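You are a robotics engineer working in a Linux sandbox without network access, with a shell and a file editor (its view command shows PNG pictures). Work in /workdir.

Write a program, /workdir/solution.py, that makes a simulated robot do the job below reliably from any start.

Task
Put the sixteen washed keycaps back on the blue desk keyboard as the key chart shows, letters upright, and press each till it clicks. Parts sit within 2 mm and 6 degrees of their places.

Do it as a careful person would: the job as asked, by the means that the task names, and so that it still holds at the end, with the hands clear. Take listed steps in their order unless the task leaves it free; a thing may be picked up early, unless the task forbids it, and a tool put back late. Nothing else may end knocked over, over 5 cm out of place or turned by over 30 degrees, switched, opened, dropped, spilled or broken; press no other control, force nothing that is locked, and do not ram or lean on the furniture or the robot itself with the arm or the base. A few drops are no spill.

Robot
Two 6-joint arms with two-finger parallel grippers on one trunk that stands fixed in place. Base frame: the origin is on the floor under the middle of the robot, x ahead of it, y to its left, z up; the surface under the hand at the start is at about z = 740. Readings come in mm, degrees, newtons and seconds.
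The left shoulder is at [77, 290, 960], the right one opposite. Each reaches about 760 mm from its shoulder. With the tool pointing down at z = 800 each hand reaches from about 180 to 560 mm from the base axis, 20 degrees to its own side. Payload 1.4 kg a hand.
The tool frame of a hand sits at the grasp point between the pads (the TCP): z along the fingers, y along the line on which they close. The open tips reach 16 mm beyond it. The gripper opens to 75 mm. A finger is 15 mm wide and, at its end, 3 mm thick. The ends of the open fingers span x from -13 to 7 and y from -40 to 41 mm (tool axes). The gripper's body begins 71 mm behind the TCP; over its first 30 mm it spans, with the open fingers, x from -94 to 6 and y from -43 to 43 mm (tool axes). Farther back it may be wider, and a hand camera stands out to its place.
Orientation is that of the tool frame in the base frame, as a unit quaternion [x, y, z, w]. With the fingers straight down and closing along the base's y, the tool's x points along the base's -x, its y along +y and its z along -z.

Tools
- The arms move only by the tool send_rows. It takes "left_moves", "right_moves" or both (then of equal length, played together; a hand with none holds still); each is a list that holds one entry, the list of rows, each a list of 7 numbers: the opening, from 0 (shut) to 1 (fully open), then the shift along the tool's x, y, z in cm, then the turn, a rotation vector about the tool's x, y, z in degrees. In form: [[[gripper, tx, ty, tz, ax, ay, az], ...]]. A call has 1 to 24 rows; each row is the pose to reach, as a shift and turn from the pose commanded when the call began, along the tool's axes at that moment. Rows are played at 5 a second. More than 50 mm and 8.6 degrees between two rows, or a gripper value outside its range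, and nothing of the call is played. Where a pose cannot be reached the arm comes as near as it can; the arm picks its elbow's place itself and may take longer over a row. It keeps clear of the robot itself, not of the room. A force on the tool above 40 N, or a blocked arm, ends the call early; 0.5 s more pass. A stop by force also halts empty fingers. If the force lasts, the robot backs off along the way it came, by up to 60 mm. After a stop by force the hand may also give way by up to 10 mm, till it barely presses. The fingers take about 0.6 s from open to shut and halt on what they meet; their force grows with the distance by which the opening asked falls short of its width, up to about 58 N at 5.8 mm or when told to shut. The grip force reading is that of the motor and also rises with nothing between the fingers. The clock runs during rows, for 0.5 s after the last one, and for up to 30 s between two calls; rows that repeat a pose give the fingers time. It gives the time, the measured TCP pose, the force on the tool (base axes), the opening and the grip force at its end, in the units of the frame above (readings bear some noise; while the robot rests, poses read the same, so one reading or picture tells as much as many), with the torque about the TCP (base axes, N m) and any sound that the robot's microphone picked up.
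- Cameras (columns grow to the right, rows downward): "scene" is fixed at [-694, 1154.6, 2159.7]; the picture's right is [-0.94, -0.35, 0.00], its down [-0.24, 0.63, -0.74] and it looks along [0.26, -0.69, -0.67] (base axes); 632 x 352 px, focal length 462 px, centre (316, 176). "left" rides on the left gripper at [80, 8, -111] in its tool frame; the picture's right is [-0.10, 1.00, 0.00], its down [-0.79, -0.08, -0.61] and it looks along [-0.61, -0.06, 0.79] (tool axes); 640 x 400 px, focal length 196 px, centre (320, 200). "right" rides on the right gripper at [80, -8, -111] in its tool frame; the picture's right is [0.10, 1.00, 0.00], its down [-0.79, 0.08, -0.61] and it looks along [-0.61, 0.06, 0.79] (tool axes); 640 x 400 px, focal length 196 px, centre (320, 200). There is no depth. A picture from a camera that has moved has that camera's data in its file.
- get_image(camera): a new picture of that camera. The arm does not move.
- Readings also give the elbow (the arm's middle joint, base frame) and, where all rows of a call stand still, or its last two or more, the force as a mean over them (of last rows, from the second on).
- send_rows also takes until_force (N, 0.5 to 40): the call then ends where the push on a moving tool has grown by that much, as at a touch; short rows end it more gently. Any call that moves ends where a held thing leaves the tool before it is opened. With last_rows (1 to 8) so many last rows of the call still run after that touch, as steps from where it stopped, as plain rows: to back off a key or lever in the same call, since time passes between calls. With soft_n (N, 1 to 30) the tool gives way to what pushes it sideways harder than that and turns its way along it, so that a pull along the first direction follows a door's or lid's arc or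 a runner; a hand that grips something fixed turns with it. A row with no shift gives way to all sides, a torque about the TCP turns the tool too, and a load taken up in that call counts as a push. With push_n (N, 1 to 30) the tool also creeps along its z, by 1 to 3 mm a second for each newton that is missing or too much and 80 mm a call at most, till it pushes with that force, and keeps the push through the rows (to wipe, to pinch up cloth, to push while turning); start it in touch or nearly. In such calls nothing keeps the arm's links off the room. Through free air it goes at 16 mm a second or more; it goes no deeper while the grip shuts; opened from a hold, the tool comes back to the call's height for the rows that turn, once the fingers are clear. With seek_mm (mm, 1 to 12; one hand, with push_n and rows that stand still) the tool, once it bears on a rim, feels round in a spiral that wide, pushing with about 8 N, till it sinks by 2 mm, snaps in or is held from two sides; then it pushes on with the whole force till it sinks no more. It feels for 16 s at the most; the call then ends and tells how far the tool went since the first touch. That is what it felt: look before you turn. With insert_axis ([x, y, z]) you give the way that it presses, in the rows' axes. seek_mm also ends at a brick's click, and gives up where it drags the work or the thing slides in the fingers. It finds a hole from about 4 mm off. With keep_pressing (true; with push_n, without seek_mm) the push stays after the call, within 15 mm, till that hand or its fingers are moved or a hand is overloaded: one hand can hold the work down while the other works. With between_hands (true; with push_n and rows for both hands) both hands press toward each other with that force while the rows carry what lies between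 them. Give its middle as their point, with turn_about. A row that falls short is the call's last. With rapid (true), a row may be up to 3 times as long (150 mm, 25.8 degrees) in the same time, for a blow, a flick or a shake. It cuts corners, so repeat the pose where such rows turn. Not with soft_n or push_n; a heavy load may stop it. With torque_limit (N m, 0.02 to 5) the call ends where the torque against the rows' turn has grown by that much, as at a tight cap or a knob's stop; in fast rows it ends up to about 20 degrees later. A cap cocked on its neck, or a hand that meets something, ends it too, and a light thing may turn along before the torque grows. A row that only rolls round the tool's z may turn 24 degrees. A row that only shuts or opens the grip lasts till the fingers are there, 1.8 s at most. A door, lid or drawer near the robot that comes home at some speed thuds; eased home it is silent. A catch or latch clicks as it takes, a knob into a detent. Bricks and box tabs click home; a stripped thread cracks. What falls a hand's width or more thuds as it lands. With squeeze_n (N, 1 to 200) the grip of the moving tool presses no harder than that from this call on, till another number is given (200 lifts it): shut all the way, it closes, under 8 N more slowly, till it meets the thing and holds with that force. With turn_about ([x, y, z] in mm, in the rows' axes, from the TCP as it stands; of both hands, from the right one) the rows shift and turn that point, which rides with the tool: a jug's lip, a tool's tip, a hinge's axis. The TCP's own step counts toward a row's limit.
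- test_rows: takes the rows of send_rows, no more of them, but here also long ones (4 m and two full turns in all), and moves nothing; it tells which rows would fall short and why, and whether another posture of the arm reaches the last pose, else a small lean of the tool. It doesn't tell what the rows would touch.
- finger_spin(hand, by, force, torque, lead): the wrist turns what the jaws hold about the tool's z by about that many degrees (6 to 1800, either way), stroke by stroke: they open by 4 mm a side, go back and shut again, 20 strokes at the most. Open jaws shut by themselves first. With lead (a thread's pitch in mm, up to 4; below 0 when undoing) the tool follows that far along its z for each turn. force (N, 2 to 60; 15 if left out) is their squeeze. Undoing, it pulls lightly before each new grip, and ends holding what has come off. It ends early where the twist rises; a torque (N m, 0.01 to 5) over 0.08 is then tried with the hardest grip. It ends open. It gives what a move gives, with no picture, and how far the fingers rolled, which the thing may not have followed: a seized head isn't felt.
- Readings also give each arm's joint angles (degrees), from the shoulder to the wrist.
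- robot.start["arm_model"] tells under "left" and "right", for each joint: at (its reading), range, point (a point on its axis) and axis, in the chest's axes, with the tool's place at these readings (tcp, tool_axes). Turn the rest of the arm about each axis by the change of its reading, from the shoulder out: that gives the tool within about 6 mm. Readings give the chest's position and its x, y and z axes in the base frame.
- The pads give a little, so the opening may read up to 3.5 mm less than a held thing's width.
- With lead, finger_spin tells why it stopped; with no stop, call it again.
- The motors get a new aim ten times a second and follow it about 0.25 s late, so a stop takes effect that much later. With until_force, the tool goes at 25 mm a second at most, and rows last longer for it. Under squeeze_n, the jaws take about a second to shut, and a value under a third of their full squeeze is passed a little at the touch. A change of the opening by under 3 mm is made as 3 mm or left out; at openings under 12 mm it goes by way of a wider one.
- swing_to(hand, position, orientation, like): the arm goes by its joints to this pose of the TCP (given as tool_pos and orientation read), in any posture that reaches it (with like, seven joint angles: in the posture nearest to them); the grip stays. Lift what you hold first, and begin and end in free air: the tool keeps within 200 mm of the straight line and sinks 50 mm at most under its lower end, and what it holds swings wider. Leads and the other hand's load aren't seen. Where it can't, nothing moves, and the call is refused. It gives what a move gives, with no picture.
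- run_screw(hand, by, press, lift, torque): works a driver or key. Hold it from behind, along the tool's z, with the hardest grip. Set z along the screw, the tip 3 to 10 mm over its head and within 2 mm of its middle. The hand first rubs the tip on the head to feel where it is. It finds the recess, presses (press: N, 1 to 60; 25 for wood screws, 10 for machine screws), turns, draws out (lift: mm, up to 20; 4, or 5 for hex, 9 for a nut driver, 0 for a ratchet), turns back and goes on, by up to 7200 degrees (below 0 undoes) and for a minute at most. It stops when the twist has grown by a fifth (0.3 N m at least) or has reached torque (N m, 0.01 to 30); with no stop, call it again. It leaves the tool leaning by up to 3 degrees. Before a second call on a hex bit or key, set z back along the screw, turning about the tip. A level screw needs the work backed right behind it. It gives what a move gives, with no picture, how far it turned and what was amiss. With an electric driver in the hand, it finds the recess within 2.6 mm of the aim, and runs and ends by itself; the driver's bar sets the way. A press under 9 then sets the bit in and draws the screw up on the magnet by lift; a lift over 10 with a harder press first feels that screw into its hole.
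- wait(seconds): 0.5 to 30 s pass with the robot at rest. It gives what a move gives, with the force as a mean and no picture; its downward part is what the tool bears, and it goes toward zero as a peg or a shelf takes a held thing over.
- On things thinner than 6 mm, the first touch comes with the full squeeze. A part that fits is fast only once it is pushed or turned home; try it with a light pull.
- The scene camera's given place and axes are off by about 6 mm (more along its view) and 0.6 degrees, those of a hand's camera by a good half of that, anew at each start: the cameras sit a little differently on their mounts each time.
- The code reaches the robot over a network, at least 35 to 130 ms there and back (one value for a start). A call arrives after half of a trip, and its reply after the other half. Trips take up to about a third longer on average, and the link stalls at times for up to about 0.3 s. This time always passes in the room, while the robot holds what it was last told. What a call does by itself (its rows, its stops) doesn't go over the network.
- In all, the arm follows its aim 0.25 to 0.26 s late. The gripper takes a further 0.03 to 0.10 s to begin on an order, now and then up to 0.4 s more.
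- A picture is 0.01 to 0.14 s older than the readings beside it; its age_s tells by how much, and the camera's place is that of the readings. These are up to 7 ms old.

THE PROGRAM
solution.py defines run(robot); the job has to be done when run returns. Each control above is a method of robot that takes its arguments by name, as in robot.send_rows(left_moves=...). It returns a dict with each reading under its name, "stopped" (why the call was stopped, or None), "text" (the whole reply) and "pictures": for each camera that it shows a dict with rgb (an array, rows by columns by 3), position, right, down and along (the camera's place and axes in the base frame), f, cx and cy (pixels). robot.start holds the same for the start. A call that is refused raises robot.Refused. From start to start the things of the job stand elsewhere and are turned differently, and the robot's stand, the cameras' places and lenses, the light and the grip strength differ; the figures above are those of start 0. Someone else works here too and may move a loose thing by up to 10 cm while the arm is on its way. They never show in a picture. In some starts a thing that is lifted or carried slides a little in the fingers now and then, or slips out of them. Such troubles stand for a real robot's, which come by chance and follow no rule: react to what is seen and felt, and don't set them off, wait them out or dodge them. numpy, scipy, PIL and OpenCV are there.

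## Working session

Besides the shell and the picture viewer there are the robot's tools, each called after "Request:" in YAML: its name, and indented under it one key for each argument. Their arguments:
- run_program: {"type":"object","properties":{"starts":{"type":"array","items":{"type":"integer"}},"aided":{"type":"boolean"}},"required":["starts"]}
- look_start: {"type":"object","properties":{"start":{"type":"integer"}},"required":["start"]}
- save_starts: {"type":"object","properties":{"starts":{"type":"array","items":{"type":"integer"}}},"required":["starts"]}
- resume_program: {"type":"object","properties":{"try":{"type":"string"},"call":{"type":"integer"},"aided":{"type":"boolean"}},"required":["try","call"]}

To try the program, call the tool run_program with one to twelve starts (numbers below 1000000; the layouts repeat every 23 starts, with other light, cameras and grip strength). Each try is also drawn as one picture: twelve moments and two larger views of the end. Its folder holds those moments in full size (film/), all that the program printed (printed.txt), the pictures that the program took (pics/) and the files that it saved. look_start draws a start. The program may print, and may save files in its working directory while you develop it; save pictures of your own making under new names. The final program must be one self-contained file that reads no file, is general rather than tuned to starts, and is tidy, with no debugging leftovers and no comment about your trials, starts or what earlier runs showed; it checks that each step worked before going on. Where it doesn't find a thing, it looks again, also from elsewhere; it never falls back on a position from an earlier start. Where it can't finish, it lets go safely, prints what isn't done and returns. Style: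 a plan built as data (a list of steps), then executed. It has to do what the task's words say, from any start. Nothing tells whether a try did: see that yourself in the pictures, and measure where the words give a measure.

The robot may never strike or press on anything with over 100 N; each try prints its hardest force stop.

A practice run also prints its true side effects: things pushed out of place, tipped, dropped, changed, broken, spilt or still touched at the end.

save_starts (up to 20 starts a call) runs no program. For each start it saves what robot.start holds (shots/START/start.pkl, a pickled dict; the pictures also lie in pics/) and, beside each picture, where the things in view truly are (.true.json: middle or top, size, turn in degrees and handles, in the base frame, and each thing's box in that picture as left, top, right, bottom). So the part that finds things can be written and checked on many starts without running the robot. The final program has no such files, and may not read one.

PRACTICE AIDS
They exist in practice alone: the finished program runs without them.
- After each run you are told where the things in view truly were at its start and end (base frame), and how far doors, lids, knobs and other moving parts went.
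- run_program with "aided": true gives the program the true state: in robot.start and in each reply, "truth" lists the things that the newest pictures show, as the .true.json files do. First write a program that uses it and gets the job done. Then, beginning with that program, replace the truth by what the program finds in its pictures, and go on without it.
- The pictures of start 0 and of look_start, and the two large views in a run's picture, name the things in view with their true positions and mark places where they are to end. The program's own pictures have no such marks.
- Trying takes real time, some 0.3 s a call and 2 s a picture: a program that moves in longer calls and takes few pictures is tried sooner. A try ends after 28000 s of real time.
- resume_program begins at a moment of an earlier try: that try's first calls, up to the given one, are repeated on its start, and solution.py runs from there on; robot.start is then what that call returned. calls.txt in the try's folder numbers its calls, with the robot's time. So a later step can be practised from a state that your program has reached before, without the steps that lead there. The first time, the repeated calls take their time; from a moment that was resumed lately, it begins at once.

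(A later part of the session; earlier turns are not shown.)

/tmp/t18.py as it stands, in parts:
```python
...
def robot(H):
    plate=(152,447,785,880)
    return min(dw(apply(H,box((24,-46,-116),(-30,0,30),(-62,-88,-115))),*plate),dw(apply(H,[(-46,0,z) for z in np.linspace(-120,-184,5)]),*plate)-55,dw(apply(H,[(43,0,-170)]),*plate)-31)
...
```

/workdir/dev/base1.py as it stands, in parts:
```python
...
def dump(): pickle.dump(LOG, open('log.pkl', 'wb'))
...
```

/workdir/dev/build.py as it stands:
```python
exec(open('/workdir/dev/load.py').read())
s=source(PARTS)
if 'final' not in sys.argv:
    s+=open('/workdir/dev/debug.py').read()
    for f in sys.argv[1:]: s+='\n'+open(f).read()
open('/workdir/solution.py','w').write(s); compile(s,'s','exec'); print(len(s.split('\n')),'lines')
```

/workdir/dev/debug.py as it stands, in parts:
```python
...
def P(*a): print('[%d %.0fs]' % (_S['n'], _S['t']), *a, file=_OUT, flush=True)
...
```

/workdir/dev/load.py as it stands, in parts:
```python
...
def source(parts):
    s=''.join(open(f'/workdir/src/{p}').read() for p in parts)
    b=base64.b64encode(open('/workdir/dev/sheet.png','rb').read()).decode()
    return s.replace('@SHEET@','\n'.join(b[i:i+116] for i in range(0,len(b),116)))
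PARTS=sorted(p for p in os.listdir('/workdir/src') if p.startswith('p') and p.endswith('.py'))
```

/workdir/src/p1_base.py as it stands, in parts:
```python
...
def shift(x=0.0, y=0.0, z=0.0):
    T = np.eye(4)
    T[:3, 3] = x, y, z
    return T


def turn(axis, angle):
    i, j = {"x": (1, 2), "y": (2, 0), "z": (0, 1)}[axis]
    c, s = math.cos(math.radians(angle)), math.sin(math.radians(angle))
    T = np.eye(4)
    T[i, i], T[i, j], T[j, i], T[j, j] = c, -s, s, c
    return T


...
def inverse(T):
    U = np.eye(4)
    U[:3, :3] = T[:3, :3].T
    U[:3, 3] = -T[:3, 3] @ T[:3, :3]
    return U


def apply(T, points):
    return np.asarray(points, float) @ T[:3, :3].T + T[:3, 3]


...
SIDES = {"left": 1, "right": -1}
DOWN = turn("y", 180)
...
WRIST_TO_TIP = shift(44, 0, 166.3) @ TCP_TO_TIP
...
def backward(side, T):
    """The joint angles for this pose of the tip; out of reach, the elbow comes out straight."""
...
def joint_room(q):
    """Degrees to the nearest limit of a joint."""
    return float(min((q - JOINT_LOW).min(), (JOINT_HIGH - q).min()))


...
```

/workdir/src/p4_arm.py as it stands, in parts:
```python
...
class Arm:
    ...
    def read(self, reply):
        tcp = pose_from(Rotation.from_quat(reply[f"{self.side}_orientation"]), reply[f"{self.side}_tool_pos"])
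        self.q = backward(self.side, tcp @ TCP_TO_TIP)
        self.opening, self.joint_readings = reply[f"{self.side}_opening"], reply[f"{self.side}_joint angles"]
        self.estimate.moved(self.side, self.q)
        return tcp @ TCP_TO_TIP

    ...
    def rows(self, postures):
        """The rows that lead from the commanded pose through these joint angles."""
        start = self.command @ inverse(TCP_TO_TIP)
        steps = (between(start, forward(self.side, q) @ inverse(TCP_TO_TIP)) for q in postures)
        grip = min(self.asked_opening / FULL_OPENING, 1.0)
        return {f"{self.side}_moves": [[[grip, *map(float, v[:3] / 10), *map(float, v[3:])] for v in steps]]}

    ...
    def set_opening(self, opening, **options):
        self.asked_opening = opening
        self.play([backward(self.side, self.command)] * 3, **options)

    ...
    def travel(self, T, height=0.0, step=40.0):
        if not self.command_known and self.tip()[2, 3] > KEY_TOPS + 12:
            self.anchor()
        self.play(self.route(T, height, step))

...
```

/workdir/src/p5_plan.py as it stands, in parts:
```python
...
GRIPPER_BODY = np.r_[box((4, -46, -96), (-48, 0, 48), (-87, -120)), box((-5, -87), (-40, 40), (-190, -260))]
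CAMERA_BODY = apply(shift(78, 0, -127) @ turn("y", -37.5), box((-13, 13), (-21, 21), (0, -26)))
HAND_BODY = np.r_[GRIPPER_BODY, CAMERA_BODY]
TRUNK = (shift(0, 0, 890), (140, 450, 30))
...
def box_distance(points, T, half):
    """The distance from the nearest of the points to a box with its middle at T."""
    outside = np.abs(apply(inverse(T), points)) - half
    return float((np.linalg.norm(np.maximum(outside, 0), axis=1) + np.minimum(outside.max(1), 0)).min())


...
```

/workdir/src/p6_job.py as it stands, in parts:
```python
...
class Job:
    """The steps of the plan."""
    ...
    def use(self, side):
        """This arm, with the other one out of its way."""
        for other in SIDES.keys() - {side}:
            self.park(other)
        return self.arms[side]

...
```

```bash
cd /workdir; cat src/p2_vision.py
```

```text
# ---------------------------------------------------------------- pictures

# A finger's end and a generous hull of the whole finger, in the tip's axes with y from its pad.
FINGER_END = np.array([(5, 0, 0), (5, 2.6, 0), (-6, 0, 0), (-6, 2.6, 0),
                       (5, 0, -20), (5, 6.3, -20), (-20, 0, -20), (-20, 6.3, -20)], float)
FINGER_HULL = np.r_[FINGER_END, box((5, -70), (0, 32), (-75,))]
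GRIPPER_IN_PICTURE = np.array([(220, 272), (440, 255), (448, 345), (410, 400), (245, 400), (220, 350)])
CAP_FACES = ((4, 5, 6, 7), (0, 1, 5, 4), (1, 2, 6, 5), (2, 3, 7, 6), (3, 0, 4, 7), (3, 2, 1, 0))


def cover(corners, pixels, blur):
    """How much of each pixel the convex hull of the corners covers."""
    a = corners[cv2.convexHull(corners.astype(np.float32), returnPoints=False)[:, 0]]
    edges = np.roll(a, -1, 0) - a
    normals = np.c_[-edges[:, 1], edges[:, 0]] / np.maximum(np.linalg.norm(edges, axis=1), 1e-9)[:, None]
    return ndtr((pixels @ normals.T - (a * normals).sum(1)) / blur).prod(1)


def faces_eye(corners, face, eye):
    a, b, c = corners[list(face[:3])]
    return np.cross(b - a, c - b) @ (eye - a) > 0


class Picture:
    """A hand camera's picture with the posture, the opening and the load at which it was taken."""

    def __init__(self, data, side, q, opening, mount, load=None):
        self.side, self.q, self.opening, self.mount, self.load = side, q, opening, mount, load
        self.f, self.centre = data["f"], np.array([data["cx"], data["cy"]]) - 0.5
        self.rgb = np.asarray(data["rgb"], np.float32)
        self.grey = cv2.cvtColor(self.rgb, cv2.COLOR_RGB2GRAY)
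        red, cyan = self.rgb[..., 0], self.rgb[..., 1:].mean(2)
        table = (red < 0.7 * cyan) & (cyan > 25)
        table_red = np.median(red[table] / cyan[table]) if table.any() else 0.45
        self.table_level = float(np.median(cyan[table])) if table.any() else 70.0
        self.warmth = red - np.float32(table_red) * cyan  # nil on the table, in light or shade
        self.warm = (cv2.GaussianBlur(self.warmth, (0, 0), 0.8) > 0.17 * self.table_level).astype(np.uint8)

    def project(self, T, points):
        """The pixels of points given in a frame whose pose in the camera's frame is T."""
        p = apply(T, points)
        return p[..., :2] / np.maximum(p[..., 2:], 1.0) * self.f + self.centre

    def homography(self, T):
        """From x, y in the frame T to pixels."""
        K = np.array([[self.f, 0, self.centre[0]], [0, self.f, self.centre[1]], [0, 0, 1]])
        return K @ T[:3, [0, 1, 3]]

    def on_plane(self, T, pixels):
        """Where pixels lie in the x, y plane of the frame T."""
        p = np.c_[pixels, np.ones(len(pixels))] @ np.linalg.inv(self.homography(T)).T
        return p[:, :2] / np.maximum(p[:, 2:], 1e-6)

    def rectify(self, image, T, half, scale):
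        """The x, y plane of the frame T as seen from above, to `half` from its origin."""
        w, h = (2 * round(extent * scale) + 1 for extent in half)
        grid = np.array([[1, 0, (1 - w) / 2], [0, -1, (h - 1) / 2], [0, 0, scale]])
        return cv2.warpPerspective(image, self.homography(T) @ grid, (w, h),
                                   flags=cv2.INTER_CUBIC | cv2.WARP_INVERSE_MAP)

    def sharpness(self, T):
        """Pixels a millimetre at the origin of T, in the direction in which there are fewest."""
        p = self.project(T, [(0, 0, 0), (1, 0, 0), (0, 1, 0)])
        return np.linalg.svd(p[1:] - p[0], compute_uv=False)[1] if T[2, 3] > 20 else 0.0

    def shows(self, T, mask, sharpness):
        """Whether the origin of T lies within the mask and is at least this sharp."""
        u, v = self.project(T, (0, 0, 0)).round().astype(int)
        return 0 <= u < mask.shape[1] and 0 <= v < mask.shape[0] and mask[v, u] and self.sharpness(T) >= sharpness

    def finger(self, shape, sign, mount=None):
        points = (shape + (0, self.opening / 2, 0)) * (1, sign, 1)
        return self.project(inverse(self.mount if mount is None else mount), points)

    def outline(self, T, corners):
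        """A mask of the convex hull of these corners."""
        mask = np.zeros(self.grey.shape, np.uint8)
        if apply(T, corners)[:, 2].max() > 20:
            hull = cv2.convexHull(np.clip(self.project(T, corners) * 8, -1e6, 1e6).round().astype(np.int32))
            cv2.fillConvexPoly(mask, hull, 1, shift=3)
        return mask

    def open_view(self, margin=2):
        """A mask of the pixels that the hand and its load do not hide."""
        hand = np.zeros(self.grey.shape, np.uint8)
        if self.load:
            hand = grow(self.outline(inverse(self.mount) @ self.load.pose, cap_corners(self.load.key, 2)), 4)
        cv2.fillConvexPoly(hand, GRIPPER_IN_PICTURE, 1)
        for shape, sign in itertools.product((FINGER_END, FINGER_HULL[4:]), (1, -1)):
            cv2.fillConvexPoly(hand, cv2.convexHull(self.finger(shape, sign).round().astype(np.int32)), 1)
        hand[[0, -1], :] = hand[:, [0, -1]] = 1
        return 1 - grow(hand, margin)


def grow(mask, pixels):
    return cv2.dilate(mask, cv2.getStructuringElement(cv2.MORPH_ELLIPSE, (2 * pixels + 1,) * 2))


def pixels_of(mask):
    v, u = np.nonzero(mask)
    return np.c_[u, v]


def patches(mask):
    """A mask for each connected part of this mask that is neither a speck nor huge."""
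    count, labels, stats, _ = cv2.connectedComponentsWithStats(mask.astype(np.uint8))
    return [(labels == i).astype(np.uint8) for i in range(1, count) if 12 < stats[i, cv2.CC_STAT_AREA] < 9000]


def split(patch):
    """The parts of a patch that hang together only by necks, as touching caps do."""
    depth = cv2.distanceTransform(patch, cv2.DIST_L2, 5)
    for share in np.arange(0.2, 0.9, 0.08):
        cores = patches(depth > share * depth.max())
        if len(cores) > 1:
            nearest = np.argmin([cv2.distanceTransform(1 - core, cv2.DIST_L2, 5) for core in cores], 0)
            return [patch & (nearest == i) for i in range(len(cores))]
    return []


def fit_mount(pictures):
    """The camera's pose at the tip, from the fingers' outlines against the table, or None."""
    def misfit(picture, sign, pixels, values, mount, blur):
        finger = cover(picture.finger(FINGER_END, sign, mount), pixels, blur)
        layers = np.c_[finger, (1 - finger)[:, None] * np.c_[np.ones(len(pixels)), pixels - pixels.mean(0)]]
        return (values - layers @ np.linalg.lstsq(layers, values, rcond=None)[0]) / 0.05

    def window(picture, sign, mount):
        u, v = picture.finger(FINGER_END, sign, mount)[:2].mean(0).round().astype(int)
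        red, cyan = picture.rgb[..., 0], picture.rgb[..., 1:].mean(2)
        grey = np.median(cyan[330:390, 290:350]) / np.median(red[330:390, 290:350])
        pixels = box(range(u - 12, u + 13), range(v - 8, v + 15), (0,))[:, :2].astype(int)
        values = (cyan - grey * red)[pixels[:, 1], pixels[:, 0]]  # nil on the grey fingers
        return picture, sign, pixels, values / max(np.percentile(values, 70), 5.0)

    mount = pictures[0].mount
    fingers = list(itertools.product(pictures, (1, -1)))
    for blur, worst in ((3.0, math.inf), (1.4, 0.3), (1.4, 0.25)):
        windows = [window(picture, sign, mount) for picture, sign in fingers]
        x, _ = robust_fit(lambda x: np.concatenate([misfit(*w, shift(*x) @ mount, blur) for w in windows]), [5] * 3)
        mount = shift(*x) @ mount
        fingers = [w[:2] for w in windows if np.log1p((misfit(*w, mount, 1.4) / 2) ** 2).mean() < worst]
        places = [sign * picture.opening / 2 for picture, sign in fingers]
        if len(places) < 4 or np.ptp(places) < 55:
            return None
    return mount


# ---------------------------------------------------------------- seeing the keyboard

KEYS_MAP = np.dstack(np.meshgrid(*(np.linspace(-half, half, 2 * half * SHEET_SCALE + 1) for half in KEYS_HALF))) * (1, -1)


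def keyboard_guesses(picture, camera, missing):
    """Poses at which a rough drawing of the keyboard matches the picture, best first."""
    scale, half = 0.25, (480, 480)
    drawing = np.zeros((141, 329), np.float32)
    drawing[16:125, 15:314] = 0.15
    for key in KEYS.values():
        if key.name not in missing:
            u, v = round(164 + key.x), round(70 - key.y)
            drawing[v - 8:v + 9, u - int(key.half) + 1:u + int(key.half)] = 0.4 if key.colour == "grey" else 1.0
    drawing = cv2.resize(cv2.GaussianBlur(drawing, (0, 0), 4), None, fx=scale, fy=scale, interpolation=cv2.INTER_AREA)
    warmth = cv2.GaussianBlur(picture.warmth * picture.open_view(), (0, 0), 1.5) / picture.table_level
    found = []
    for yaw in range(0, 360, 4):
        frame = level(400, 0, KEY_TOPS, yaw)
        view = picture.rectify(warmth, inverse(camera) @ frame, half, scale)
        noise = np.float32(np.indices(view.shape).sum(0) % 2 * 0.1)  # keeps blank regions from matching
        _, score, _, (u, v) = cv2.minMaxLoc(cv2.matchTemplate(view + noise, drawing, cv2.TM_CCOEFF_NORMED))
        x, y = (np.array([u, v]) + (np.array(drawing.shape) - view.shape)[::-1] / 2) / scale
        found.append((score, frame @ shift(x, -y)))
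    guesses = []
    for score, T in sorted(found, key=lambda f: -f[0]):
        if score > 0.45 and all(length(between(T, other)) > 25 for other in guesses):
            guesses.append(T)
    return guesses[:4]


def detail(image):
    """An image at the sheet's scale without its slow changes of light, and without its rim."""
    return (image - cv2.GaussianBlur(image, (0, 0), 1.5 * SHEET_SCALE, borderType=cv2.BORDER_REPLICATE))[2:-2, 2:-2]


def find_legend(picture, top, key, reach):
    """How well the key's legend matches within `reach` of the middle of the frame `top`, and where."""
    half = np.array(key.legend.shape[::-1]) // 2 / SHEET_SCALE + reach
    view = picture.rectify(picture.grey, top, half, SHEET_SCALE)
    legend = -key.legend if key.colour == "cream" else key.legend
    in_shade = detail(np.log(np.maximum(view, 0) + 8)), detail(legend)
    scores = max((cv2.matchTemplate(*pair, cv2.TM_CCOEFF_NORMED) for pair in ((view, legend), in_shade)), key=np.max)
    _, best, _, (u, v) = cv2.minMaxLoc(scores)
    if not (0 < u < scores.shape[1] - 1 and 0 < v < scores.shape[0] - 1):
        return 0.0, np.zeros(2)

    def peak(a, b, c):
        return (a - c) / min(2 * (a - 2 * b + c), -1e-6)

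    x = u + peak(*scores[v, u - 1:u + 2]) - (scores.shape[1] - 1) / 2
    y = v + peak(*scores[v - 1:v + 2, u]) - (scores.shape[0] - 1) / 2
    return best, np.array([x, -y]) / SHEET_SCALE


def locate_keyboard(picture, T, missing, reach):
    """Match the keys' legends near the keyboard's pose T in the camera's frame.

    Gives the keys' middles and their pixels, or None.
    """
    visible = picture.open_view(8)
    for reach, slack in ((reach, 0.25 * reach), (3.5, 0.8), (2.0, 0.5)):
        points, found, tried = [], [], 0
        for key in KEYS.values():
            top = T @ shift(key.x, key.y)
            if key.legend is None or key.name in missing or not picture.shows(top, visible, 0.55):
                continue
            score, offset = find_legend(picture, top, key, reach)
            tried += 1
            if score > 0.7:
                points.append((key.x, key.y, 0))
                found.append((key.x + offset[0], key.y + offset[1], 0))
        if len(points) < 3:
            return None
        points, found = np.array(points), np.array(found)
        model = cv2.estimateAffine2D if len(points) > 7 else cv2.estimateAffinePartial2D
        agree = model(points[:, :2].copy(), found[:, :2].copy(), ransacReprojThreshold=slack)[1].ravel() > 0
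        if agree.sum() < max(3, 0.3 * len(points)):
            return None
        points, pixels = points[agree], picture.project(T, found[agree])
        x, _ = robust_fit(lambda x: (picture.project(T @ nudge(x), points) - pixels).ravel() / 0.25, [20] * 3 + [3] * 3)
        T = T @ nudge(x)
    good = np.linalg.norm(picture.project(T, points) - pixels, axis=1) < 0.6
    return (points[good], pixels[good]) if good.sum() >= max(3, 0.65 * tried) else None


def keyboard_misfit(picture, T, missing):
    """The squared difference between the keys, at pose T in the camera's frame, and a drawing of them.

    Gives two maps of the keys at the sheet's scale: that difference, and how well each place shows.
    """
    eye, view = inverse(T)[:3, 3], picture.rectify(picture.rgb[..., 1], T, KEYS_HALF, SHEET_SCALE)
    labels, ink = np.zeros(view.shape, np.uint8), np.zeros_like(view)
    for key in sorted(KEYS.values(), key=lambda key: -length(eye[:2] - (key.x, key.y))):
        if key.name in missing:
            continue
        corners = cap_corners(key) + (key.x, key.y, -CAP_HEIGHT)
        on_tops = eye + (corners - eye) * eye[2] / (eye[2] - corners[:, 2:])
        uv = np.rint((on_tops[:, :2] * (1, -1) + KEYS_HALF) * SHEET_SCALE).astype(np.int32)
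        for label, face in enumerate(CAP_FACES, {"cream": 1, "grey": 7, "orange": 13}[key.colour]):
            if faces_eye(corners, face, eye):
                cv2.fillConvexPoly(labels, uv[list(face)], label)
        if key.legend is not None:
            (h, w), (u, v) = key.legend.shape, np.rint(uv[4:].mean(0)).astype(int)
            ink[v - h // 2:v + h // 2 + 1, u - w // 2:u + w // 2 + 1] = key.legend
    seen = picture.rectify(picture.open_view(6), T, KEYS_HALF, SHEET_SCALE) > 0
    seen &= np.linalg.norm(KEYS_MAP - eye[:2], axis=2) < 0.8 * eye[2]
    drawing = np.zeros_like(view)
    for label in np.unique(labels[seen & (ink < 0.1)]):
        drawing[labels == label] = np.median(view[seen & (ink < 0.1) & (labels == label)])

    def blur(image, mm):
        return cv2.GaussianBlur(np.float32(image * seen), (0, 0), mm * SHEET_SCALE)

    cream = max(drawing.max(), 1.0)
    drawing = blur(drawing + ink * (np.where(labels < 7, 0.2, 1.0) * cream - drawing), 0.7)
    light = (blur(view, 12) + 1) / (blur(drawing, 12) + 1)
    return blur((blur(view / light - drawing, 0.8) / cream) ** 2, 5), blur(1, 5)


def worst_patch(misfits, key):
    """Where the keyboard's misfits show something of this cap's size: x, y and its turn, or None."""
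    misfit, seen = np.sum(misfits, 0)
    misfit = np.sqrt(misfit / (seen + 0.3))
    if misfit.max() < 0.15:
        return None
    place = KEYS_MAP[np.unravel_index(misfit.argmax(), misfit.shape)]
    for _ in range(3):
        points = KEYS_MAP[(misfit > 0.65 * misfit.max()) & (np.linalg.norm(KEYS_MAP - place, axis=2) < key.half + 12)]
        place = points.mean(0)
    along = np.linalg.eigh(np.cov(points.T))[1][:, 1]
    return *place, math.degrees(math.atan2(along[1], along[0])) * (key.half > 10)


# ---------------------------------------------------------------- seeing the caps

def face_layers(picture, T, corners, pixels, inside=False):
    """What share of each pixel the faces of a cap's shape have, as seen from without or from within."""
    eye, uv = inverse(T)[:3, 3], picture.project(T, corners)
    faces = np.zeros((len(pixels), len(CAP_FACES)))
    for i, face in enumerate(CAP_FACES):
        if faces_eye(corners, face, eye) != inside:
            faces[:, i] = cover(uv[list(face)], pixels, 0.9)
    return faces * (cover(uv[:4] if inside else uv, pixels, 0.9) / np.maximum(faces.sum(1), 1e-9))[:, None]


def cap_layers(picture, key, T, pixels, legend):
    """What share of each pixel the faces of a cap, its print and the background have."""
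    faces, ink = face_layers(picture, T, cap_corners(key, 0.1), pixels), np.zeros(len(pixels))
    background, eye_height = 1 - faces.sum(1), inverse(T)[2, 3]
    if eye_height < 0:
        hollow = face_layers(picture, T, cap_corners(key, -CAP_WALL), pixels, inside=True)
        faces += hollow
        faces[:, -1] -= hollow.sum(1)
    elif eye_height > CAP_HEIGHT and key.legend is not None:
        x, y = picture.on_plane(T @ shift(z=CAP_HEIGHT), pixels).T
        if legend:
            h, w = key.legend.shape
            ink = map_coordinates(key.legend, [(h - 1) / 2 - y * SHEET_SCALE, (w - 1) / 2 + x * SHEET_SCALE], order=1)
        else:
            ink = ndtr(key.half - 5.5 - np.abs(x)) * ndtr(3.5 - np.abs(y))
    return np.c_[faces, ink, background]


def fit_cap(picture, key, T, mask, freedom, legend=True, rounds=8):
    """Fit a cap's shape to the masked pixels, from its pose T in the camera's frame: cost and pose.

    Each row of `freedom` is a shift and turn in the cap's axes by which it may well differ from T.
    """
    pixels = pixels_of(mask)
    if len(pixels) < 20:
        return math.inf, T
    values = picture.warmth[pixels[:, 1], pixels[:, 0]].astype(float)
    brightest = max(np.percentile(values, 90), 10.0)
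    values /= brightest
    usual = np.array([1, 0.6, 0.6, 0.6, 0.6, 0.6, 0, 0])
    trust = np.diag([0.5, 2, 2, 2, 2, 2, 0.1, 300])
    noise = math.hypot(0.06, 2.5 / brightest)
    spread = np.linalg.norm(freedom, axis=1)
    ways = np.asarray(freedom) / spread[:, None]

    def residuals(x):
        layers = cap_layers(picture, key, T @ nudge(x @ ways), pixels, legend)
        shades = np.linalg.solve(layers.T @ layers + trust, layers.T @ values + trust @ usual)
        return (values - layers @ shades) / noise

    x, cost = robust_fit(residuals, spread, rounds)
    return cost, T @ nudge(x @ ways)


def read_cap(picture, T, keys):
    """Which of these keys an upright cap is and how it is turned: (score, key, pose), best first."""
    readings = []
    for key in keys:
        for yaw in range(0, 360, 90 if key.half < 10 else 180):
            pose = T @ turn("z", yaw)
            readings.append((find_legend(picture, pose @ shift(z=CAP_HEIGHT), key, 1.3)[0], key, pose))
    return sorted(readings, key=lambda r: -r[0])


def hollowness(picture, key, T):
    """By what share the middle of a cap's base is darker than its rim."""
    def warmth(inset):
        corners = cap_corners(key, -inset)[:4]
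        ring = np.linspace(corners, np.roll(corners, 1, 0), 8).reshape(-1, 3)
        return map_coordinates(picture.warmth, picture.project(T, ring).T[::-1], order=1)

    return 1 - np.median(warmth(4.5)) / max(np.percentile(warmth(0.8), 35), 1.0)
```

```bash
cd /workdir; cat dev/debug.py dev/drop.py dev/ed.py dev/load.py; cat dev/t6.py | head -40; ls runs | tail -8; grep -h -i "body" runs/041*/*/printed.txt runs/041*/printed.txt 2>/dev/null | cut -c1-300 | head -5
```

```text
# ======== development instrumentation ========
import pickle as _pk, time as _time, traceback as _tb, functools as _ft
np.set_printoptions(precision=2, suppress=True, linewidth=220)
_OUT = open('out.txt', 'w'); _LOG = []; _S = dict(n=0, t=0, truth={}, pic=0)
def P(*a): print('[%d %.0fs]' % (_S['n'], _S['t']), *a, file=_OUT, flush=True)
_NM = {'three': '3', 'seven': '7', 'back': 'Back', 'tab': 'Tab', 'enter': 'Enter', 'space': 'Space', 'blue': 'keyboard'}
def _short(n):
    w = n.split(); return w[1].upper() if w[0] == 'letter' else _NM.get(w[0], n)
class _Robot:
    def __init__(s, r): s._r = r; s.start = r.start; s.Refused = r.Refused
    def __getattr__(s, k):
        f = getattr(s._r, k)
        def g(**kw):
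            if _S['n'] > MAXCALLS: raise RuntimeError('too many calls')
            r = f(**kw); _S['n'] += 1
            if 'time' in r: _S['t'] = r['time']
            if r.get('truth'): _S['truth'] = {_short(t['name']): t for t in r['truth']}
            ex = [l for l in r['text'].split('\n') if l and not l.startswith(('left joints', 'right joints', 'left_', 'right_', 'chest', 'head', 'time', 'stops so'))] if k == 'send_rows' else []
            if ex: P('   !', ex)
            _S['reply'] = r if k == 'send_rows' else _S.get('reply')
            return r
        return g
def _wrap(cls, name, before=None, after=None):
    f = getattr(cls, name, None)
    if f is None: return
    @_ft.wraps(f)
    def g(s, *a, **k):
        if before: before(s, *a, **k)
        try: r = f(s, *a, **k)
        except Trouble as e:
            if cls is not Arm and not getattr(e, 'told', 0): P('  X', name, type(e).__name__, e); e.told = 1
            raise
        if after: after(s, r, *a, **k)
        return r
    setattr(cls, name, g)
def _tr(n):
    t = _S['truth'].get(n); return t and (t['centre'], t['yaw'], t['tilt'], t['foot_top_z'])
def _g(g): return '%s p%d s%d w%d' % (g.side, g.pitch, g.skew, g.width)
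def _look(s, r):
    r.n = _S['n']; _LOG.append(dict(k='look', n=_S['n'], side=s.side, q=s.q, opening=s.opening, mount=s.mount, tip=s.tip(), truth=_S['truth'], step=_S.get('step'), load=s.load and (s.load.key.name, s.load.pose),
        board=s.estimate.pose('keyboard') if 'keyboard' in s.estimate.placed else None, seated=set(_S['job'].scene.seated)))
_wrap(Arm, 'look', after=_look)
def _settled(s, r, T, tolerance=0, tries=0, point=(0, 0, 0)): P('    settle', r, apply(s.tip(), point) - apply(T, point), 'droop', s.droop)
_wrap(Arm, 'settle', after=_settled)
_wrap(Arm, 'push', after=lambda s, r, T, force, **k: P('    push', force, 'off', s.tip()[:3, 3] - T[:3, 3], 'F', _S['reply'][s.side + '_contact_force'], 'open', s.opening, s.clicked))
_wrap(Estimate, 'feel', before=lambda s, side, q, point, height: P('    feel h %.2f est %.2f' % (height - TABLE, apply(s.tip(side, q), point)[2] - TABLE)))
_see = Estimate.see
def _see2(s, picture, name, rough, points, pixels, noise):
    rel = lambda: inverse(s.pose(name)) @ s.tip(picture.side, picture.q)
    a = rel() if name in s.placed else None
    r = _see(s, picture, name, rough, points, pixels, noise)
    _LOG.append(dict(k='see', n=picture.n, name=name, points=points, pixels=pixels, ok=r, pose=s.pose(name) if name in s.placed else None, tip=s.tip(picture.side, picture.q)))
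    if a is not None and (name == 'keyboard' or _S.get('step') == name or not r): P('    see', name, len(points), r, 'tip change', rel()[:3, 3] - a[:3, 3], '%.2f deg' % length(between(a, rel())[3:]))
    return r
Estimate.see = _see2
_wrap(Job, '__init__', before=lambda s, robot: _S.update(job=s))
_wrap(Job, 'view', after=lambda s, r, side, T: P(' view', side, T[:3, 3].round(), round(heading(T @ DOWN)), r[1], 'lying', len(s.scene.lying), 'unread', len(s.scene.unread), _tr(_S.get('step')) or ''))
_wrap(Job, 'measure_fingers', after=lambda s, r, side: P('mount', side, s.arms[side].mount[:3, 3] + (2, 0, 16)))
def _dump(s, r, names):
    if len(names) > 1: _pk.dump({k: (v.__dict__ if k == 'estimate' else v) for k, v in s.scene.__dict__.items()}, open('scene.pkl', 'wb'))
_wrap(Job, 'find_caps', after=_dump)
def _seat(s, name, limit):
    _S['step'] = name
    if name not in s.scene.seated: P('== seat', name, limit)
_wrap(Job, 'seat', before=_seat)
_wrap(Planner, 'next_move', after=lambda s, r, key, *a: P('  move %.1f' % r.cost, r.action, r.grasp and _g(r.grasp), 'stem' if r.goal is None else (r.goal[:3, 3].round().tolist(), round(tilt(r.goal)))))
_wrap(Job, 'pick', before=lambda s, arm, key, g: P('  pick', key.name, _g(g), s.scene.pose(key.name)[:3, 3].round(), round(heading(s.scene.pose(key.name))), 'tilt', round(tilt(s.scene.pose(key.name)))))
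_wrap(Job, 'grip', after=lambda s, r, arm, key, g: P('    grip', arm.opening, between(inverse(g.hold), arm.load.pose) if r else None))
def _chk(s, arm, picture): _S['before'] = arm.load.pose
_wrap(Job, 'check_load', before=_chk, after=lambda s, r, arm, picture: P('    load', between(_S['before'], arm.load.pose)[:2], arm.opening))
_wrap(Job, 'set_down', before=lambda s, arm, goal, *a: P('  set down', goal[:3, 3].round(), round(heading(goal))))
_wrap(Job, 'push_home', before=lambda s, arm, key, held: (P('  insert' if arm.load else '  press'), _S.update(ins=arm.load)), after=lambda s, r, arm, key, held: P('  OK', key.name))
_wrap(Job, 'drag', before=lambda s, arm, key, m: P('  drag', _g(m.grasp), s.scene.pose(key.name)[:2, 3].round(), m.goal[:2, 3].round()))
_wrap(Job, 'sight_keyboard', before=lambda s, arm: P('  sight'))
_wrap(Job, 'inspect', before=lambda s: P('== seat inspect'), after=lambda s, r: P('inspected', sorted(set(WASHED) - s.scene.seated)))
_wrap(Arm, 'anchor', after=lambda s, r: P('    anchor', s.command_known))
for _n in 'line_up hover_over find_keyboard let_go press insert carry salvage'.split(): _wrap(Job, _n)
_wrap(Job, 'reach_in', before=lambda s, arm, key, g: P('  reach', _g(g), 'h %.0f' % grip_height(g), round(key.x), round(key.y)))
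def _kb(n):
    t, k = _S['truth'].get(n), _S['truth'].get('keyboard')
    return t and k and (apply(inverse(level(*k['centre'][:2], 0, k['yaw'])), t['centre']).round().tolist(), round(t['tilt']), round(t['yaw'] - k['yaw']))
_wrap(Job, 'find_on_keyboard', after=lambda s, r, key: P('  litter', np.round(r), _kb(key.name)))
_wrap(Arm, 'shut', after=lambda s, r, q: P('    shut', s.opening))
_lose = Estimate.lose
def _lose2(s, name, T): P('    lost', name, apply(inverse(s.pose('keyboard')), T[:3, 3]).round()); _lose(s, name, T)
Estimate.lose = _lose2
def _rel(s, arm):
    if CHECK and arm.load:
        key, g, held, _ = arm.load; p = arm.look()
        ok = s.scene.see_keyboard(p, search=False)
        P('    seated vs held', ok, between(s.scene.slot(key), arm.tip() @ held), 'prior', between(s.scene.slot(key), arm.tip() @ _S['ins'].pose)[:3], _tr(key.name))
        _LOG.append(dict(k='seated', n=p.n, name=key.name, grasp=tuple(g), held=held, prior=_S['ins'].pose, true=inverse(arm.tip()) @ s.scene.slot(key)))
_wrap(Job, 'withdraw', before=_rel)
_wrap(Job, 'release', before=lambda s, arm, o, **k: _S.update(o=arm.opening))
_wrap(Arm, 'set_opening', after=lambda s, r, o, **k: k.get('squeeze_n') == 1 and P('    release %.1f -> %.1f' % (_S['o'], s.opening), 'STUCK' * (o == 0)))
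CHECK = False; MAXCALLS = 1500
_run = run
def run(robot):
    t = _time.time()
    try: _run(_Robot(robot))
    except Exception: P(_tb.format_exc()); print('CRASH')
    P('done', 'real %.0f' % (_time.time() - t), 'missing', [n for n in WASHED if n not in _S['job'].scene.seated]); _pk.dump(_LOG, open('log.pkl', 'wb'))
import random
_R = random.Random(11); _DONE = set(); _ins0 = Job.insert; _MODES = ['stem', 'keys', 'keys', 'keys', 'stem', 'keys', 'keys', 'keys']
def _drop(s, arm, key, move):
    if key.name in _DONE: return _ins0(s, arm, key, move)
    if len(_DONE) >= len(_MODES): raise RuntimeError('enough')
    mode = _MODES[len(_DONE)]
    s.pick(arm, key, move.grasp); _DONE.add(key.name)
    home = s.scene.slot(key) @ inverse(arm.load.pose)
    if mode == 'stem':
        home, base = s.line_up(arm, key, arm.load.pose)
        arm.settle(shift(z=12) @ s.scene.slot(key) @ turn('z', _R.choice((-7, 7))) @ inverse(arm.load.pose), (1, 2), 3, base)
    else:
        _R.seed(key.name + str(round(home[0, 3] / 20)))
        for _ in range(200):
            spot = apply(s.scene.pose('keyboard'), (key.x + _R.uniform(-45, 45), _R.uniform(-40, 40), 0))
            T = shift(*spot[:2], KEY_TOPS + 25) @ turn('z', _R.uniform(-180, 180)) @ shift(*-home[:3, 3]) @ home @ turn('y', _R.choice((0, 0, 20, -20, 35, -35)))
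            if s.planner.pose_cost(arm.side, T, 30, on_keyboard=True) < 2: break
        arm.travel(T, T[2, 3], step=25)
    s.scene.estimate.lose(key.name, arm.tip() @ arm.load.pose); arm.load = None; arm.set_opening(30); P('  DROP', mode)
    raise Trouble('dropped')
Job.insert = _drop
def make_plan():
    return [*((Job.measure_fingers, side) for side in SIDES), (Job.find_keyboard,), *((Job.learn_arm, side) for side in SIDES), (Job.find_caps, WASHED),
            *((Job.seat, n, math.inf) for n in 'R Y Back P D Space G Tab K'.split()[:8])]
MAXCALLS = 2500
def edit(p,*pairs):
    p='/workdir/src/'+p; s=open(p).read()
    for a,b in zip(pairs[::2],pairs[1::2]):
        assert s.count(a)==1,(p,a,s.count(a)); s=s.replace(a,b)
    open(p,'w').write(s)
def span(p,a,b=None):
    s=open('/workdir/src/'+p).read(); i=s.index(a); return s[i:s.index(b,i)] if b else s[i:]
import base64,os,sys,pickle,glob,json
def source(parts):
    s=''.join(open(f'/workdir/src/{p}').read() for p in parts)
    b=base64.b64encode(open('/workdir/dev/sheet.png','rb').read()).decode()
    return s.replace('@SHEET@','\n'.join(b[i:i+116] for i in range(0,len(b),116)))
PARTS=sorted(p for p in os.listdir('/workdir/src') if p.startswith('p') and p.endswith('.py'))
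exec(open('/workdir/dev/off.py').read())
import time
for s in range(23):
    L=layout(s); sc=Scene(); k=L['blue desk keyboard']; sc.estimate.put('keyboard',level(*k['centre'][:2],766,k['yaw'])); sc.has_keyboard=True; sc.bare[:]=True
    for n in WASHED:
        if n in L: sc.estimate.put(n,level(*L[n]['centre'][:2],740,L[n]['yaw'])); sc.lying.add(n)
    pl=Planner(sc); o=[]; t=time.time()
    for n in WASHED:
        if n not in L: continue
        d=''
        for i in range(4):
            try: m=pl.next_move(KEYS[n],[])
            except Trouble: d+='FAIL'; break
            d+=('DRAG%s'%(m.goal-sc.pose(n))[:2,3].round() if m.action=='drag' else '')+'%s%d%s '%(m.grasp.side[0],m.grasp.pitch,'s%d'%m.grasp.skew if m.grasp.skew else '')
            if m.goal is None: break
            sc.estimate.put(n,m.goal)
        sc.lying.discard(n)
        if d not in('l12 ','r12 ','l-12 ','r-12 '): o.append(f'{n}:{d.strip()}')
    print(s,'%.0fs'%(time.time()-t),' | '.join(o))
039_start14
040_start0
040_start28
040_start36
041_start0
041_start28
041_start36
041_start37
```

```bash
cd /workdir; grep -h -i "body" runs/04*/out.txt runs/03*/out.txt | cut -c1-420 | sed 's/^\[[0-9 s]*\]//' | sort | uniq -c | sort -rn | head -8; grep -l -i "body" runs/0[34]*/out.txt | wc -l;  grep -l -i "body" runs/038*/out.txt; grep -n "test_rows" dev/*.py | head
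```

```text
      2     ! ["right hand out of reach, approached as far as the arm can: row 1 (row 1: the arm would meet the robot's body; short by 5.0 mm and 1.0 degrees)"]
      1     ! ["right hand out of reach, approached as far as the arm can: row 9 (row 9: the arm would meet the robot's body; short by 7.0 mm and 10.0 degrees)"]
      1     ! ["right hand out of reach, approached as far as the arm can: row 2 (row 2: the arm would meet the robot's body; short by 8.0 mm and 2.0 degrees)"]
      1     ! ["right hand out of reach, approached as far as the arm can: row 2 (row 2: the arm would meet the robot's body; short by 11.0 mm and 0.0 degrees)"]
      1     ! ["right hand out of reach, approached as far as the arm can: row 16 (row 16: the arm would meet the robot's body; short by 12.0 mm and 0.0 degrees)"]
      1     ! ["right hand out of reach, approached as far as the arm can: row 10 (row 10: the arm would meet the robot's body; short by 3.0 mm and 5.0 degrees)"]
      1     ! ["right hand out of reach, approached as far as the arm can: row 1 (row 1: the arm would meet the robot's body; short by 6.0 mm and 7.0 degrees)"]
      1     ! ["right hand out of reach, approached as far as the arm can: row 1 (row 1: the arm would meet the robot's body; short by 27.0 mm and 4.0 degrees)"]
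8
runs/038_start0/out.txt
runs/038_start11/out.txt
runs/038_start13/out.txt
runs/038_start5/out.txt
dev/x5.py:16:            r=robot.test_rows(**arm.rows([q0+(q-q0)*(i+1)/6 for i in range(6)])); D.append((side,T,r['text']))
```

```bash
cd /workdir; cat dev/x5.py; grep -h -i "body" runs/038*/out.txt | cut -c1-200 | head -12; ls runs | grep -v start | head
```

```text
def _run(robot):
    job=Job(robot); rng=np.random.default_rng(int(robot.start['left_tool_pos'][0]*10)); D=[]
    for side in SIDES:
        arm=job.use(side); sg=SIDES[side]
        T0=shift(350,100*sg,830)@DOWN; arm.travel(T0,850); arm.settle(T0,(1,1),2)
        arm.command=shift(8,-6,9)@arm.command@turn('x',1.0); arm.command_known=False
        t=_S['t']; arm.anchor(); P('anchor',between(arm.command,forward(side,arm.q)),robot._r.wait(seconds=0.5)['time']-t)
        T1=shift(420,200*sg,800)@DOWN; arm.travel(T1,800); arm.settle(T1,(0.5,0.5),3)
        arm.travel(T0,850); arm.set_opening(18)
        n=0
        while n<220:
            T=level(rng.uniform(110,240),rng.uniform(-120,420)*sg,rng.uniform(745,800),rng.uniform(-180,180))@turn('y',180-rng.uniform(-42,45))
            q=backward(side,T)
            if joint_room(q)<4: continue
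            n+=1; q0=backward(side,arm.command)
            r=robot.test_rows(**arm.rows([q0+(q-q0)*(i+1)/6 for i in range(6)])); D.append((side,T,r['text']))
        P(D[-1][2]); P(D[-2][2]); P(D[-3][2])
    _pk.dump(D,open('trunk.pkl','wb'))
[273 582s]    ! ["left hand out of reach, approached as far as the arm can: row 1 (row 1: the arm would meet the robot's body; short by 9.0 mm and 2.0 degrees)"]
[193 392s]    ! ["right hand out of reach, approached as far as the arm can: row 1 (row 1: the arm would meet the robot's body; short by 11.0 mm and 2.0 degrees)"]
[228 469s]    ! ["right hand out of reach, approached as far as the arm can: row 1 (row 1: the arm would meet the robot's body; short by 14.0 mm and 2.0 degrees)"]
[229 470s]    ! ["right hand out of reach, approached as far as the arm can: row 1 (row 1: the arm would meet the robot's body; short by 20.0 mm and 3.0 degrees)"]
[399 889s]    ! ["right hand out of reach, approached as far as the arm can: row 1 (row 1: the arm would meet the robot's body; short by 5.0 mm and 1.0 degrees)"]
[400 890s]    ! ["right hand out of reach, approached as far as the arm can: row 1 (row 1: the arm would meet the robot's body; short by 27.0 mm and 4.0 degrees)"]
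[615 1419s]    ! ["right hand out of reach, approached as far as the arm can: row 2 (row 2: the arm would meet the robot's body; short by 8.0 mm and 2.0 degrees)"]
[62 108s]    ! ["left hand out of reach, approached as far as the arm can: row 11 (row 11: the arm would meet the robot's body; short by 7.0 mm and 0.0 degrees)"]
[87 177s]    ! ["left hand out of reach, approached as far as the arm can: row 21 (row 21: the arm would meet the robot's body; short by 19.0 mm and 0.0 degrees)"]
```

```bash
cd /workdir; for r in 038_start0 038_start11 038_start13 038_start5 041_start0 041_start36 041_start37 041_start28; do echo == $r; grep -h -i -B1 -A1 "body" runs/$r/out.txt | grep -v '^--' | cut -c1-150 | sed 's/hand out of reach, approached as far as the arm can//' | head -9; done 2>/dev/null | head -60; find . -name trunk.pkl
```

```text
== 038_start0
[272 581s]     push 12 off [ 0.54 -0.87  2.76] F [-4.2, 0.8, 23.5] open 16.0 False
[273 582s]    ! ["left : row 1 (row 1: the arm would meet the robot's body; short by 9.0 mm and 2.0
[273 582s]   X push_home Trouble the arm could not go there
== 038_start11
[192 391s]     push 6 off [-1.2  -0.23 -0.06] F [1.0, 3.7, 6.7] open 14.1 False
[193 392s]    ! ["right : row 1 (row 1: the arm would meet the robot's body; short by 11.0 mm and 2
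[193 392s]   X push_home Trouble the arm could not go there
[227 469s]     push 6 off [-0.93 -1.03  1.2 ] F [0.8, 1.8, 7.2] open 14.1 False
[228 469s]    ! ["right : row 1 (row 1: the arm would meet the robot's body; short by 14.0 mm and 2
[228 469s]     push 12 off [-1.26 -1.11  0.63] F [1.5, 2.7, 8.4] open 14.1 False
[229 470s]    ! ["right : row 1 (row 1: the arm would meet the robot's body; short by 20.0 mm and 3
[229 470s]   X push_home Trouble the arm could not go there
[398 888s]     settle True [0.37 0.8  0.19] droop [-0.35 -0.08 -1.17]
== 038_start13
[59 98s]  view right [425. -30. 820.] 123 False lying 10 unread 11 
[62 108s]    ! ["left : row 11 (row 11: the arm would meet the robot's body; short by 7.0 mm and 0.
[64 109s]  view left [178. 150. 820.] -13 False lying 10 unread 11 
== 038_start5
[85 167s]  view right [175. 103. 820.] -12 False lying 15 unread 9 
[87 177s]    ! ["left : row 21 (row 21: the arm would meet the robot's body; short by 19.0 mm and 0
[89 178s]  view left [171. -85. 820.] 12 False lying 15 unread 9 
== 041_start0
[89 150s]  view left [500. 384. 820.] -76 False lying 15 unread 12 
[90 156s]    ! ["left : row 24 (row 24: the arm would meet the robot's body; short by 8.0 mm and 1.
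[92 157s]  view left [ 171. -147.  820.] 10 False lying 15 unread 12 
[255 473s]  view right [178.   5. 840.] 27 False lying 14 unread 19 ([333.0, 121.0, 767.0], 19.0, 149, [756.0, 779.0])
[256 474s]    ! ["right : row 1 (row 1: the arm would meet the robot's body; short by 17.0 mm and 0
[256 474s]   X view Trouble the arm could not go there
[256 474s]     anchor False
[257 476s]    ! ["right : row 2 (row 2: the arm would meet the robot's body; short by 11.0 mm and 0
[257 476s]   X hover_over Trouble the arm could not go there
== 041_start36
[772 1614s]  view left [320. 280. 900.] -45 True lying 10 unread 12 ([325.0, 60.0, 772.0], -158.0, 180, [766.0, 777.0])
[774 1620s]    ! ["right : row 16 (row 16: the arm would meet the robot's body; short by 12.0 mm an
[776 1621s]  view right [170.  40. 840.] -13 False lying 10 unread 12 ([325.0, 60.0, 772.0], -158.0, 180, [766.0, 777.0])
[839 1757s]   set down [243.  -4. 750.] 32
[840 1760s]    ! ["right : row 10 (row 10: the arm would meet the robot's body; short by 3.0 mm and
[841 1760s]    ! ["right : row 1 (row 1: the arm would meet the robot's body; short by 2.0 mm and 4
[842 1760s]     see keyboard 3 True tip change [-0.44 -0.03  0.46] 0.07 deg
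[848 1781s]     lost G [ 100. -120.  -16.]
[850 1785s]    ! ["right : row 9 (row 9: the arm would meet the robot's body; short by 7.0 mm and 1
== 041_start37
== 041_start28
[644 1243s]   pick Y left p38 s0 w18 [293. 101. 749.] -36 tilt 102
[645 1247s]    ! ["left : row 12 (row 12: the arm would meet the robot's body; short by 3.0 mm and 
[647 1251s]   X hover_over Trouble it is not where it was
./runs/021_start4/trunk.pkl
```

```bash
cd /workdir; cat > dev/x7.py <<'E'
def _run(robot):
    job=Job(robot); rng=np.random.default_rng(5); D=[]
    for side in SIDES:
        arm=job.use(side); sg=SIDES[side]
        T0=shift(380,100*sg,830)@DOWN; arm.travel(T0,850); arm.set_opening(22)
        n=0
        while n<300:
            y,z=rng.uniform(-180,420)*sg,rng.choice([rng.uniform(720,790),rng.uniform(790,870)]); R=turn('z',rng.uniform(-180,180))@turn('y',180-rng.uniform(-42,47)*rng.choice([0,1,1]))
            Ts=[shift(x,y,z)@R for x in np.arange(330,120,-12)]
            qs=[backward(side,T) for T in Ts]
            k=next((i for i,q in enumerate(qs) if joint_room(q)<4),len(qs))
            if k<10: continue
            n+=1; q0=backward(side,arm.command)
            r=robot.test_rows(**arm.rows([q0+(qs[0]-q0)*(i+1)/6 for i in range(5)]+qs[:k])); D.append((side,Ts[:k],r['text']))
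        P(D[-1][2]); P(D[-2][2]); P(D[-3][2])
    _pk.dump(D,open('trunk.pkl','wb'))
E
python3 dev/build.py dev/x7.py
```

```text
1988 lines
```

Request:
run_program:
  starts: [4]
  aided: true

```text
start 4: the program ran to its end; ended at 67 s after 606 calls; force stops 0; side effects: none; picture: runs/042_start4/film.png
truly, at the start (base frame, mm): blue desk keyboard middle [289.0, 2.0, 753.0], turned 38.0 degrees; three keycap middle [301.0, -249.0, 745.0], turned 63.0 degrees; seven keycap middle [595.0, 0.0, 745.0], turned 105.0 degrees; back keycap middle [386.0, -188.0, 745.0], turned 16.0 degrees; tab keycap middle [437.0, -388.0, 745.0], turned 55.0 degrees; letter w keycap middle [513.0, -220.0, 745.0], turned -95.0 degrees; letter r keycap middle [576.0, 351.0, 745.0], turned 115.0 degrees; letter y keycap middle [514.0, 237.0, 745.0], turned 151.0 degrees; letter p keycap middle [252.0, -166.0, 745.0], turned -77.0 degrees; letter d keycap middle [490.0, 304.0, 745.0], turned -115.0 degrees; letter k keycap middle [246.0, -204.0, 745.0], turned -63.0 degrees; enter keycap middle [495.0, 137.0, 745.0], turned -103.0 degrees; letter c keycap middle [528.0, 46.0, 745.0], turned -103.0 degrees; letter b keycap middle [443.0, -309.0, 745.0], turned -151.0 degrees; letter m keycap middle [442.0, 256.0, 745.0], turned 94.0 degrees; space bar middle [504.0, -45.0, 745.0], turned -135.0 degrees
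truly, at the end (base frame, mm): blue desk keyboard middle [289.0, 2.0, 753.0], turned 38.0 degrees; three keycap middle [301.0, -249.0, 745.0], turned 63.0 degrees; back keycap middle [386.0, -188.0, 745.0], turned 16.0 degrees; tab keycap middle [437.0, -388.0, 745.0], turned 55.0 degrees; letter w keycap middle [513.0, -220.0, 745.0], turned -95.0 degrees; letter r keycap middle [576.0, 351.0, 745.0], turned 115.0 degrees; letter y keycap middle [514.0, 237.0, 745.0], turned 151.0 degrees; letter p keycap middle [252.0, -166.0, 745.0], turned -77.0 degrees; letter d keycap middle [490.0, 304.0, 745.0], turned -115.0 degrees; letter g keycap middle [588.0, -67.0, 745.0], turned 117.0 degrees; letter k keycap middle [246.0, -204.0, 745.0], turned -63.0 degrees; enter keycap middle [495.0, 137.0, 745.0], turned -103.0 degrees; letter c keycap middle [528.0, 46.0, 745.0], turned -103.0 degrees; letter b keycap middle [443.0, -309.0, 745.0], turned -151.0 degrees; letter m keycap middle [442.0, 256.0, 745.0], turned 94.0 degrees; space bar middle [504.0, -45.0, 745.0], turned -135.0 degrees
```

```bash
cd /workdir; tail -4 runs/042_start4/out.txt | cut -c1-500; cat > /tmp/c1.py <<'E'
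exec(open('/workdir/dev/load.py').read()); exec(source(PARTS))
import re
D=pickle.load(open('/workdir/runs/042_start4/trunk.pkl','rb'))
import collections
print(collections.Counter(re.sub(r'[\d.]+','#',t)[:160] for _,_,t in D).most_common(6))
E
python3 /tmp/c1.py
```

```text
[606 40s] right hand would fall short: row 19, 20, 21, 22, 23 (row 19: the arm would meet the robot's body; short by 13.0 mm and 0.0 degrees; no clear posture reaches the last pose from here)
[606 40s] right hand would fall short: row 18, 19, 20, 21, 22, 23 (row 18: the arm would meet the robot's body; short by 3.0 mm and 0.0 degrees; no clear posture reaches the last pose from here)
[606 40s] right hand would fall short: row 13, 14, 15, 16, 17, 18, 19, 20, 21, 22, 23 (row 13: the arm would meet the robot's body; short by 13.0 mm and 0.0 degrees; no clear posture reaches the last pose from here)
[606 40s] done real 152 missing ['Space', 'Tab', 'Back', 'Enter', 'W', 'R', 'Y', 'P', 'D', 'G', 'K', 'C', 'B', 'M', '3', '7']
[("right hand would fall short: row #, #, #, #, # (row #: the arm would meet the robot's body; short by # mm and # degrees; no clear posture reaches the last pose ", 75), ("left hand would fall short: row #, #, #, #, # (row #: the arm would meet the robot's body; short by # mm and # degrees; no clear posture reaches the last pose f", 74), ("left hand would fall short: row #, #, #, # (row #: the arm would meet the robot's body; short by # mm and # degrees; no clear posture reaches the last pose from", 44), ("right hand would fall short: row #, #, #, # (row #: the arm would meet the robot's body; short by # mm and # degrees; no clear posture reaches the last pose fro", 39), ("right hand would fall short: row #, #, #, #, #, # (row #: the arm would meet the robot's body; short by # mm and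 # degrees; no clear posture reaches the last po", 38), ("left hand would fall short: row #, #, #, #, #, # (row #: the arm would meet the robot's body; short by # mm and # degrees; no clear posture reaches the last pos", 36)]
```

```bash
cd /workdir; cat > /tmp/c1.py <<'E'
exec(open('/workdir/dev/load.py').read()); exec(source(PARTS))
import re
D=pickle.load(open('/workdir/runs/042_start4/trunk.pkl','rb'))
X=[]
for side,Ts,t in D:
    m=re.search(r"\(row (\d+): the arm would meet the robot's body; short by ([\d.]+)",t)
    k=int(m.group(1))-6 if m else len(Ts)
    if 'would fall' in t and not m: continue
    if k<0: print('early',t[:100]); continue
    for i,T in enumerate(Ts[:k+1]): X.append((side,T,i==k))
pickle.dump(X,open('/tmp/trunkX.pkl','wb'))
H=[(s,T) for s,T,h in X if h]
print(len(X),len(H))
dg=np.array([box_distance(apply(T,GRIPPER_BODY),*TRUNK) for s,T,h in X]); dc=np.array([box_distance(apply(T,CAMERA_BODY),*TRUNK) for s,T,h in X]); h=np.array([x[2] for x in X])
m=np.minimum(dg-14,dc-3)
print('margin at first hit',np.percentile(m[h],[0,10,50,75,90,97,100]).round())
for (s,T,hh),mm,a,b in sorted(zip(X,m,dg,dc),key=lambda r:-r[1]*r[0][2])[:25]:
    P=apply(T,HAND_BODY); c=apply(T,CAMERA_BODY).mean(0); w=(T@inverse(WRIST_TO_TIP))[:3,3]
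    print(s,T[:3,3].round(),'margin',round(mm),'g',round(a),'c',round(b),'cam',c.round(),'wrist',w.round())
E
python3 /tmp/c1.py
```

```text
7206 572
margin at first hit [-42. -28. -10.  -1.   9.  26.  54.]
left [210. 334. 863.] margin 54 g 68 c 62 cam [ 125.  325. 1001.] wrist [ 256.  339. 1046.]
right [ 198. -247.  863.] margin 43 g 57 c 62 cam [ 113. -257. 1000.] wrist [ 244. -241. 1045.]
right [306. 108. 723.] margin 34 g 83 c 37 cam [175.  96. 818.] wrist [280. 106. 910.]
right [ 162. -207.  809.] margin 34 g 48 c 37 cam [ 161. -207.  971.] wrist [ 291. -167.  939.]
left [162.  37. 807.] margin 33 g 48 c 36 cam [168.  39. 969.] wrist [294.  86. 932.]
left [318. 112. 749.] margin 33 g 57 c 36 cam [170. 123. 814.] wrist [254. 117. 925.]
left [318.  14. 752.] margin 33 g 55 c 36 cam [168.  21. 813.] wrist [250.  17. 927.]
left [198. 337. 829.] margin 33 g 55 c 36 cam [126. 326. 974.] wrist [ 260.  346. 1006.]
right [282.  55. 724.] margin 32 g 50 c 35 cam [170. -23. 810.] wrist [251.  33. 908.]
left [162.  74. 852.] margin 32 g 46 c 75 cam [ 130.   70. 1011.] wrist [ 269.   86. 1007.]
left [174. 340. 824.] margin 31 g 45 c 43 cam [131. 332. 980.] wrist [267. 359. 986.]
left [162. 189. 802.] margin 30 g 66 c 33 cam [165. 189. 964.] wrist [300. 189. 930.]
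left [ 294. -162.  723.] margin 30 g 85 c 33 cam [ 181. -214.  826.] wrist [ 281. -168.  911.]
left [318. -46. 749.] margin 30 g 67 c 33 cam [173. -62. 821.] wrist [261. -52. 929.]
right [ 198. -362.  847.] margin 30 g 44 c 46 cam [ 115. -339.  984.] wrist [ 242. -375. 1029.]
right [294.  97. 722.] margin 29 g 102 c 32 cam [174.  92. 831.] wrist [289.  97. 910.]
right [294. 177. 734.] margin 29 g 43 c 37 cam [164. 113. 807.] wrist [244. 152. 914.]
left [198. 356. 835.] margin 26 g 40 c 41 cam [131. 324. 979.] wrist [ 253.  382. 1013.]
right [306.  81. 738.] margin 26 g 77 c 29 cam [169.  87. 824.] wrist [267.  83. 922.]
left [198. 331. 867.] margin 26 g 40 c 42 cam [ 84. 351. 980.] wrist [ 200.  331. 1055.]
left [258. 315. 744.] margin 24 g 38 c 27 cam [181. 197. 824.] wrist [233. 277. 926.]
right [318.  84. 760.] margin 24 g 72 c 27 cam [173. 101. 829.] wrist [259.  91. 938.]
left [258.  23. 726.] margin 22 g 42 c 25 cam [170. 122. 819.] wrist [239.  44. 912.]
right [ 162. -239.  838.] margin 22 g 36 c 55 cam [ 111. -236.  992.] wrist [ 250. -244. 1004.]
right [ 126. -371.  869.] margin 22 g 36 c 68 cam [ 143. -287. 1006.] wrist [ 117. -416. 1051.]
```

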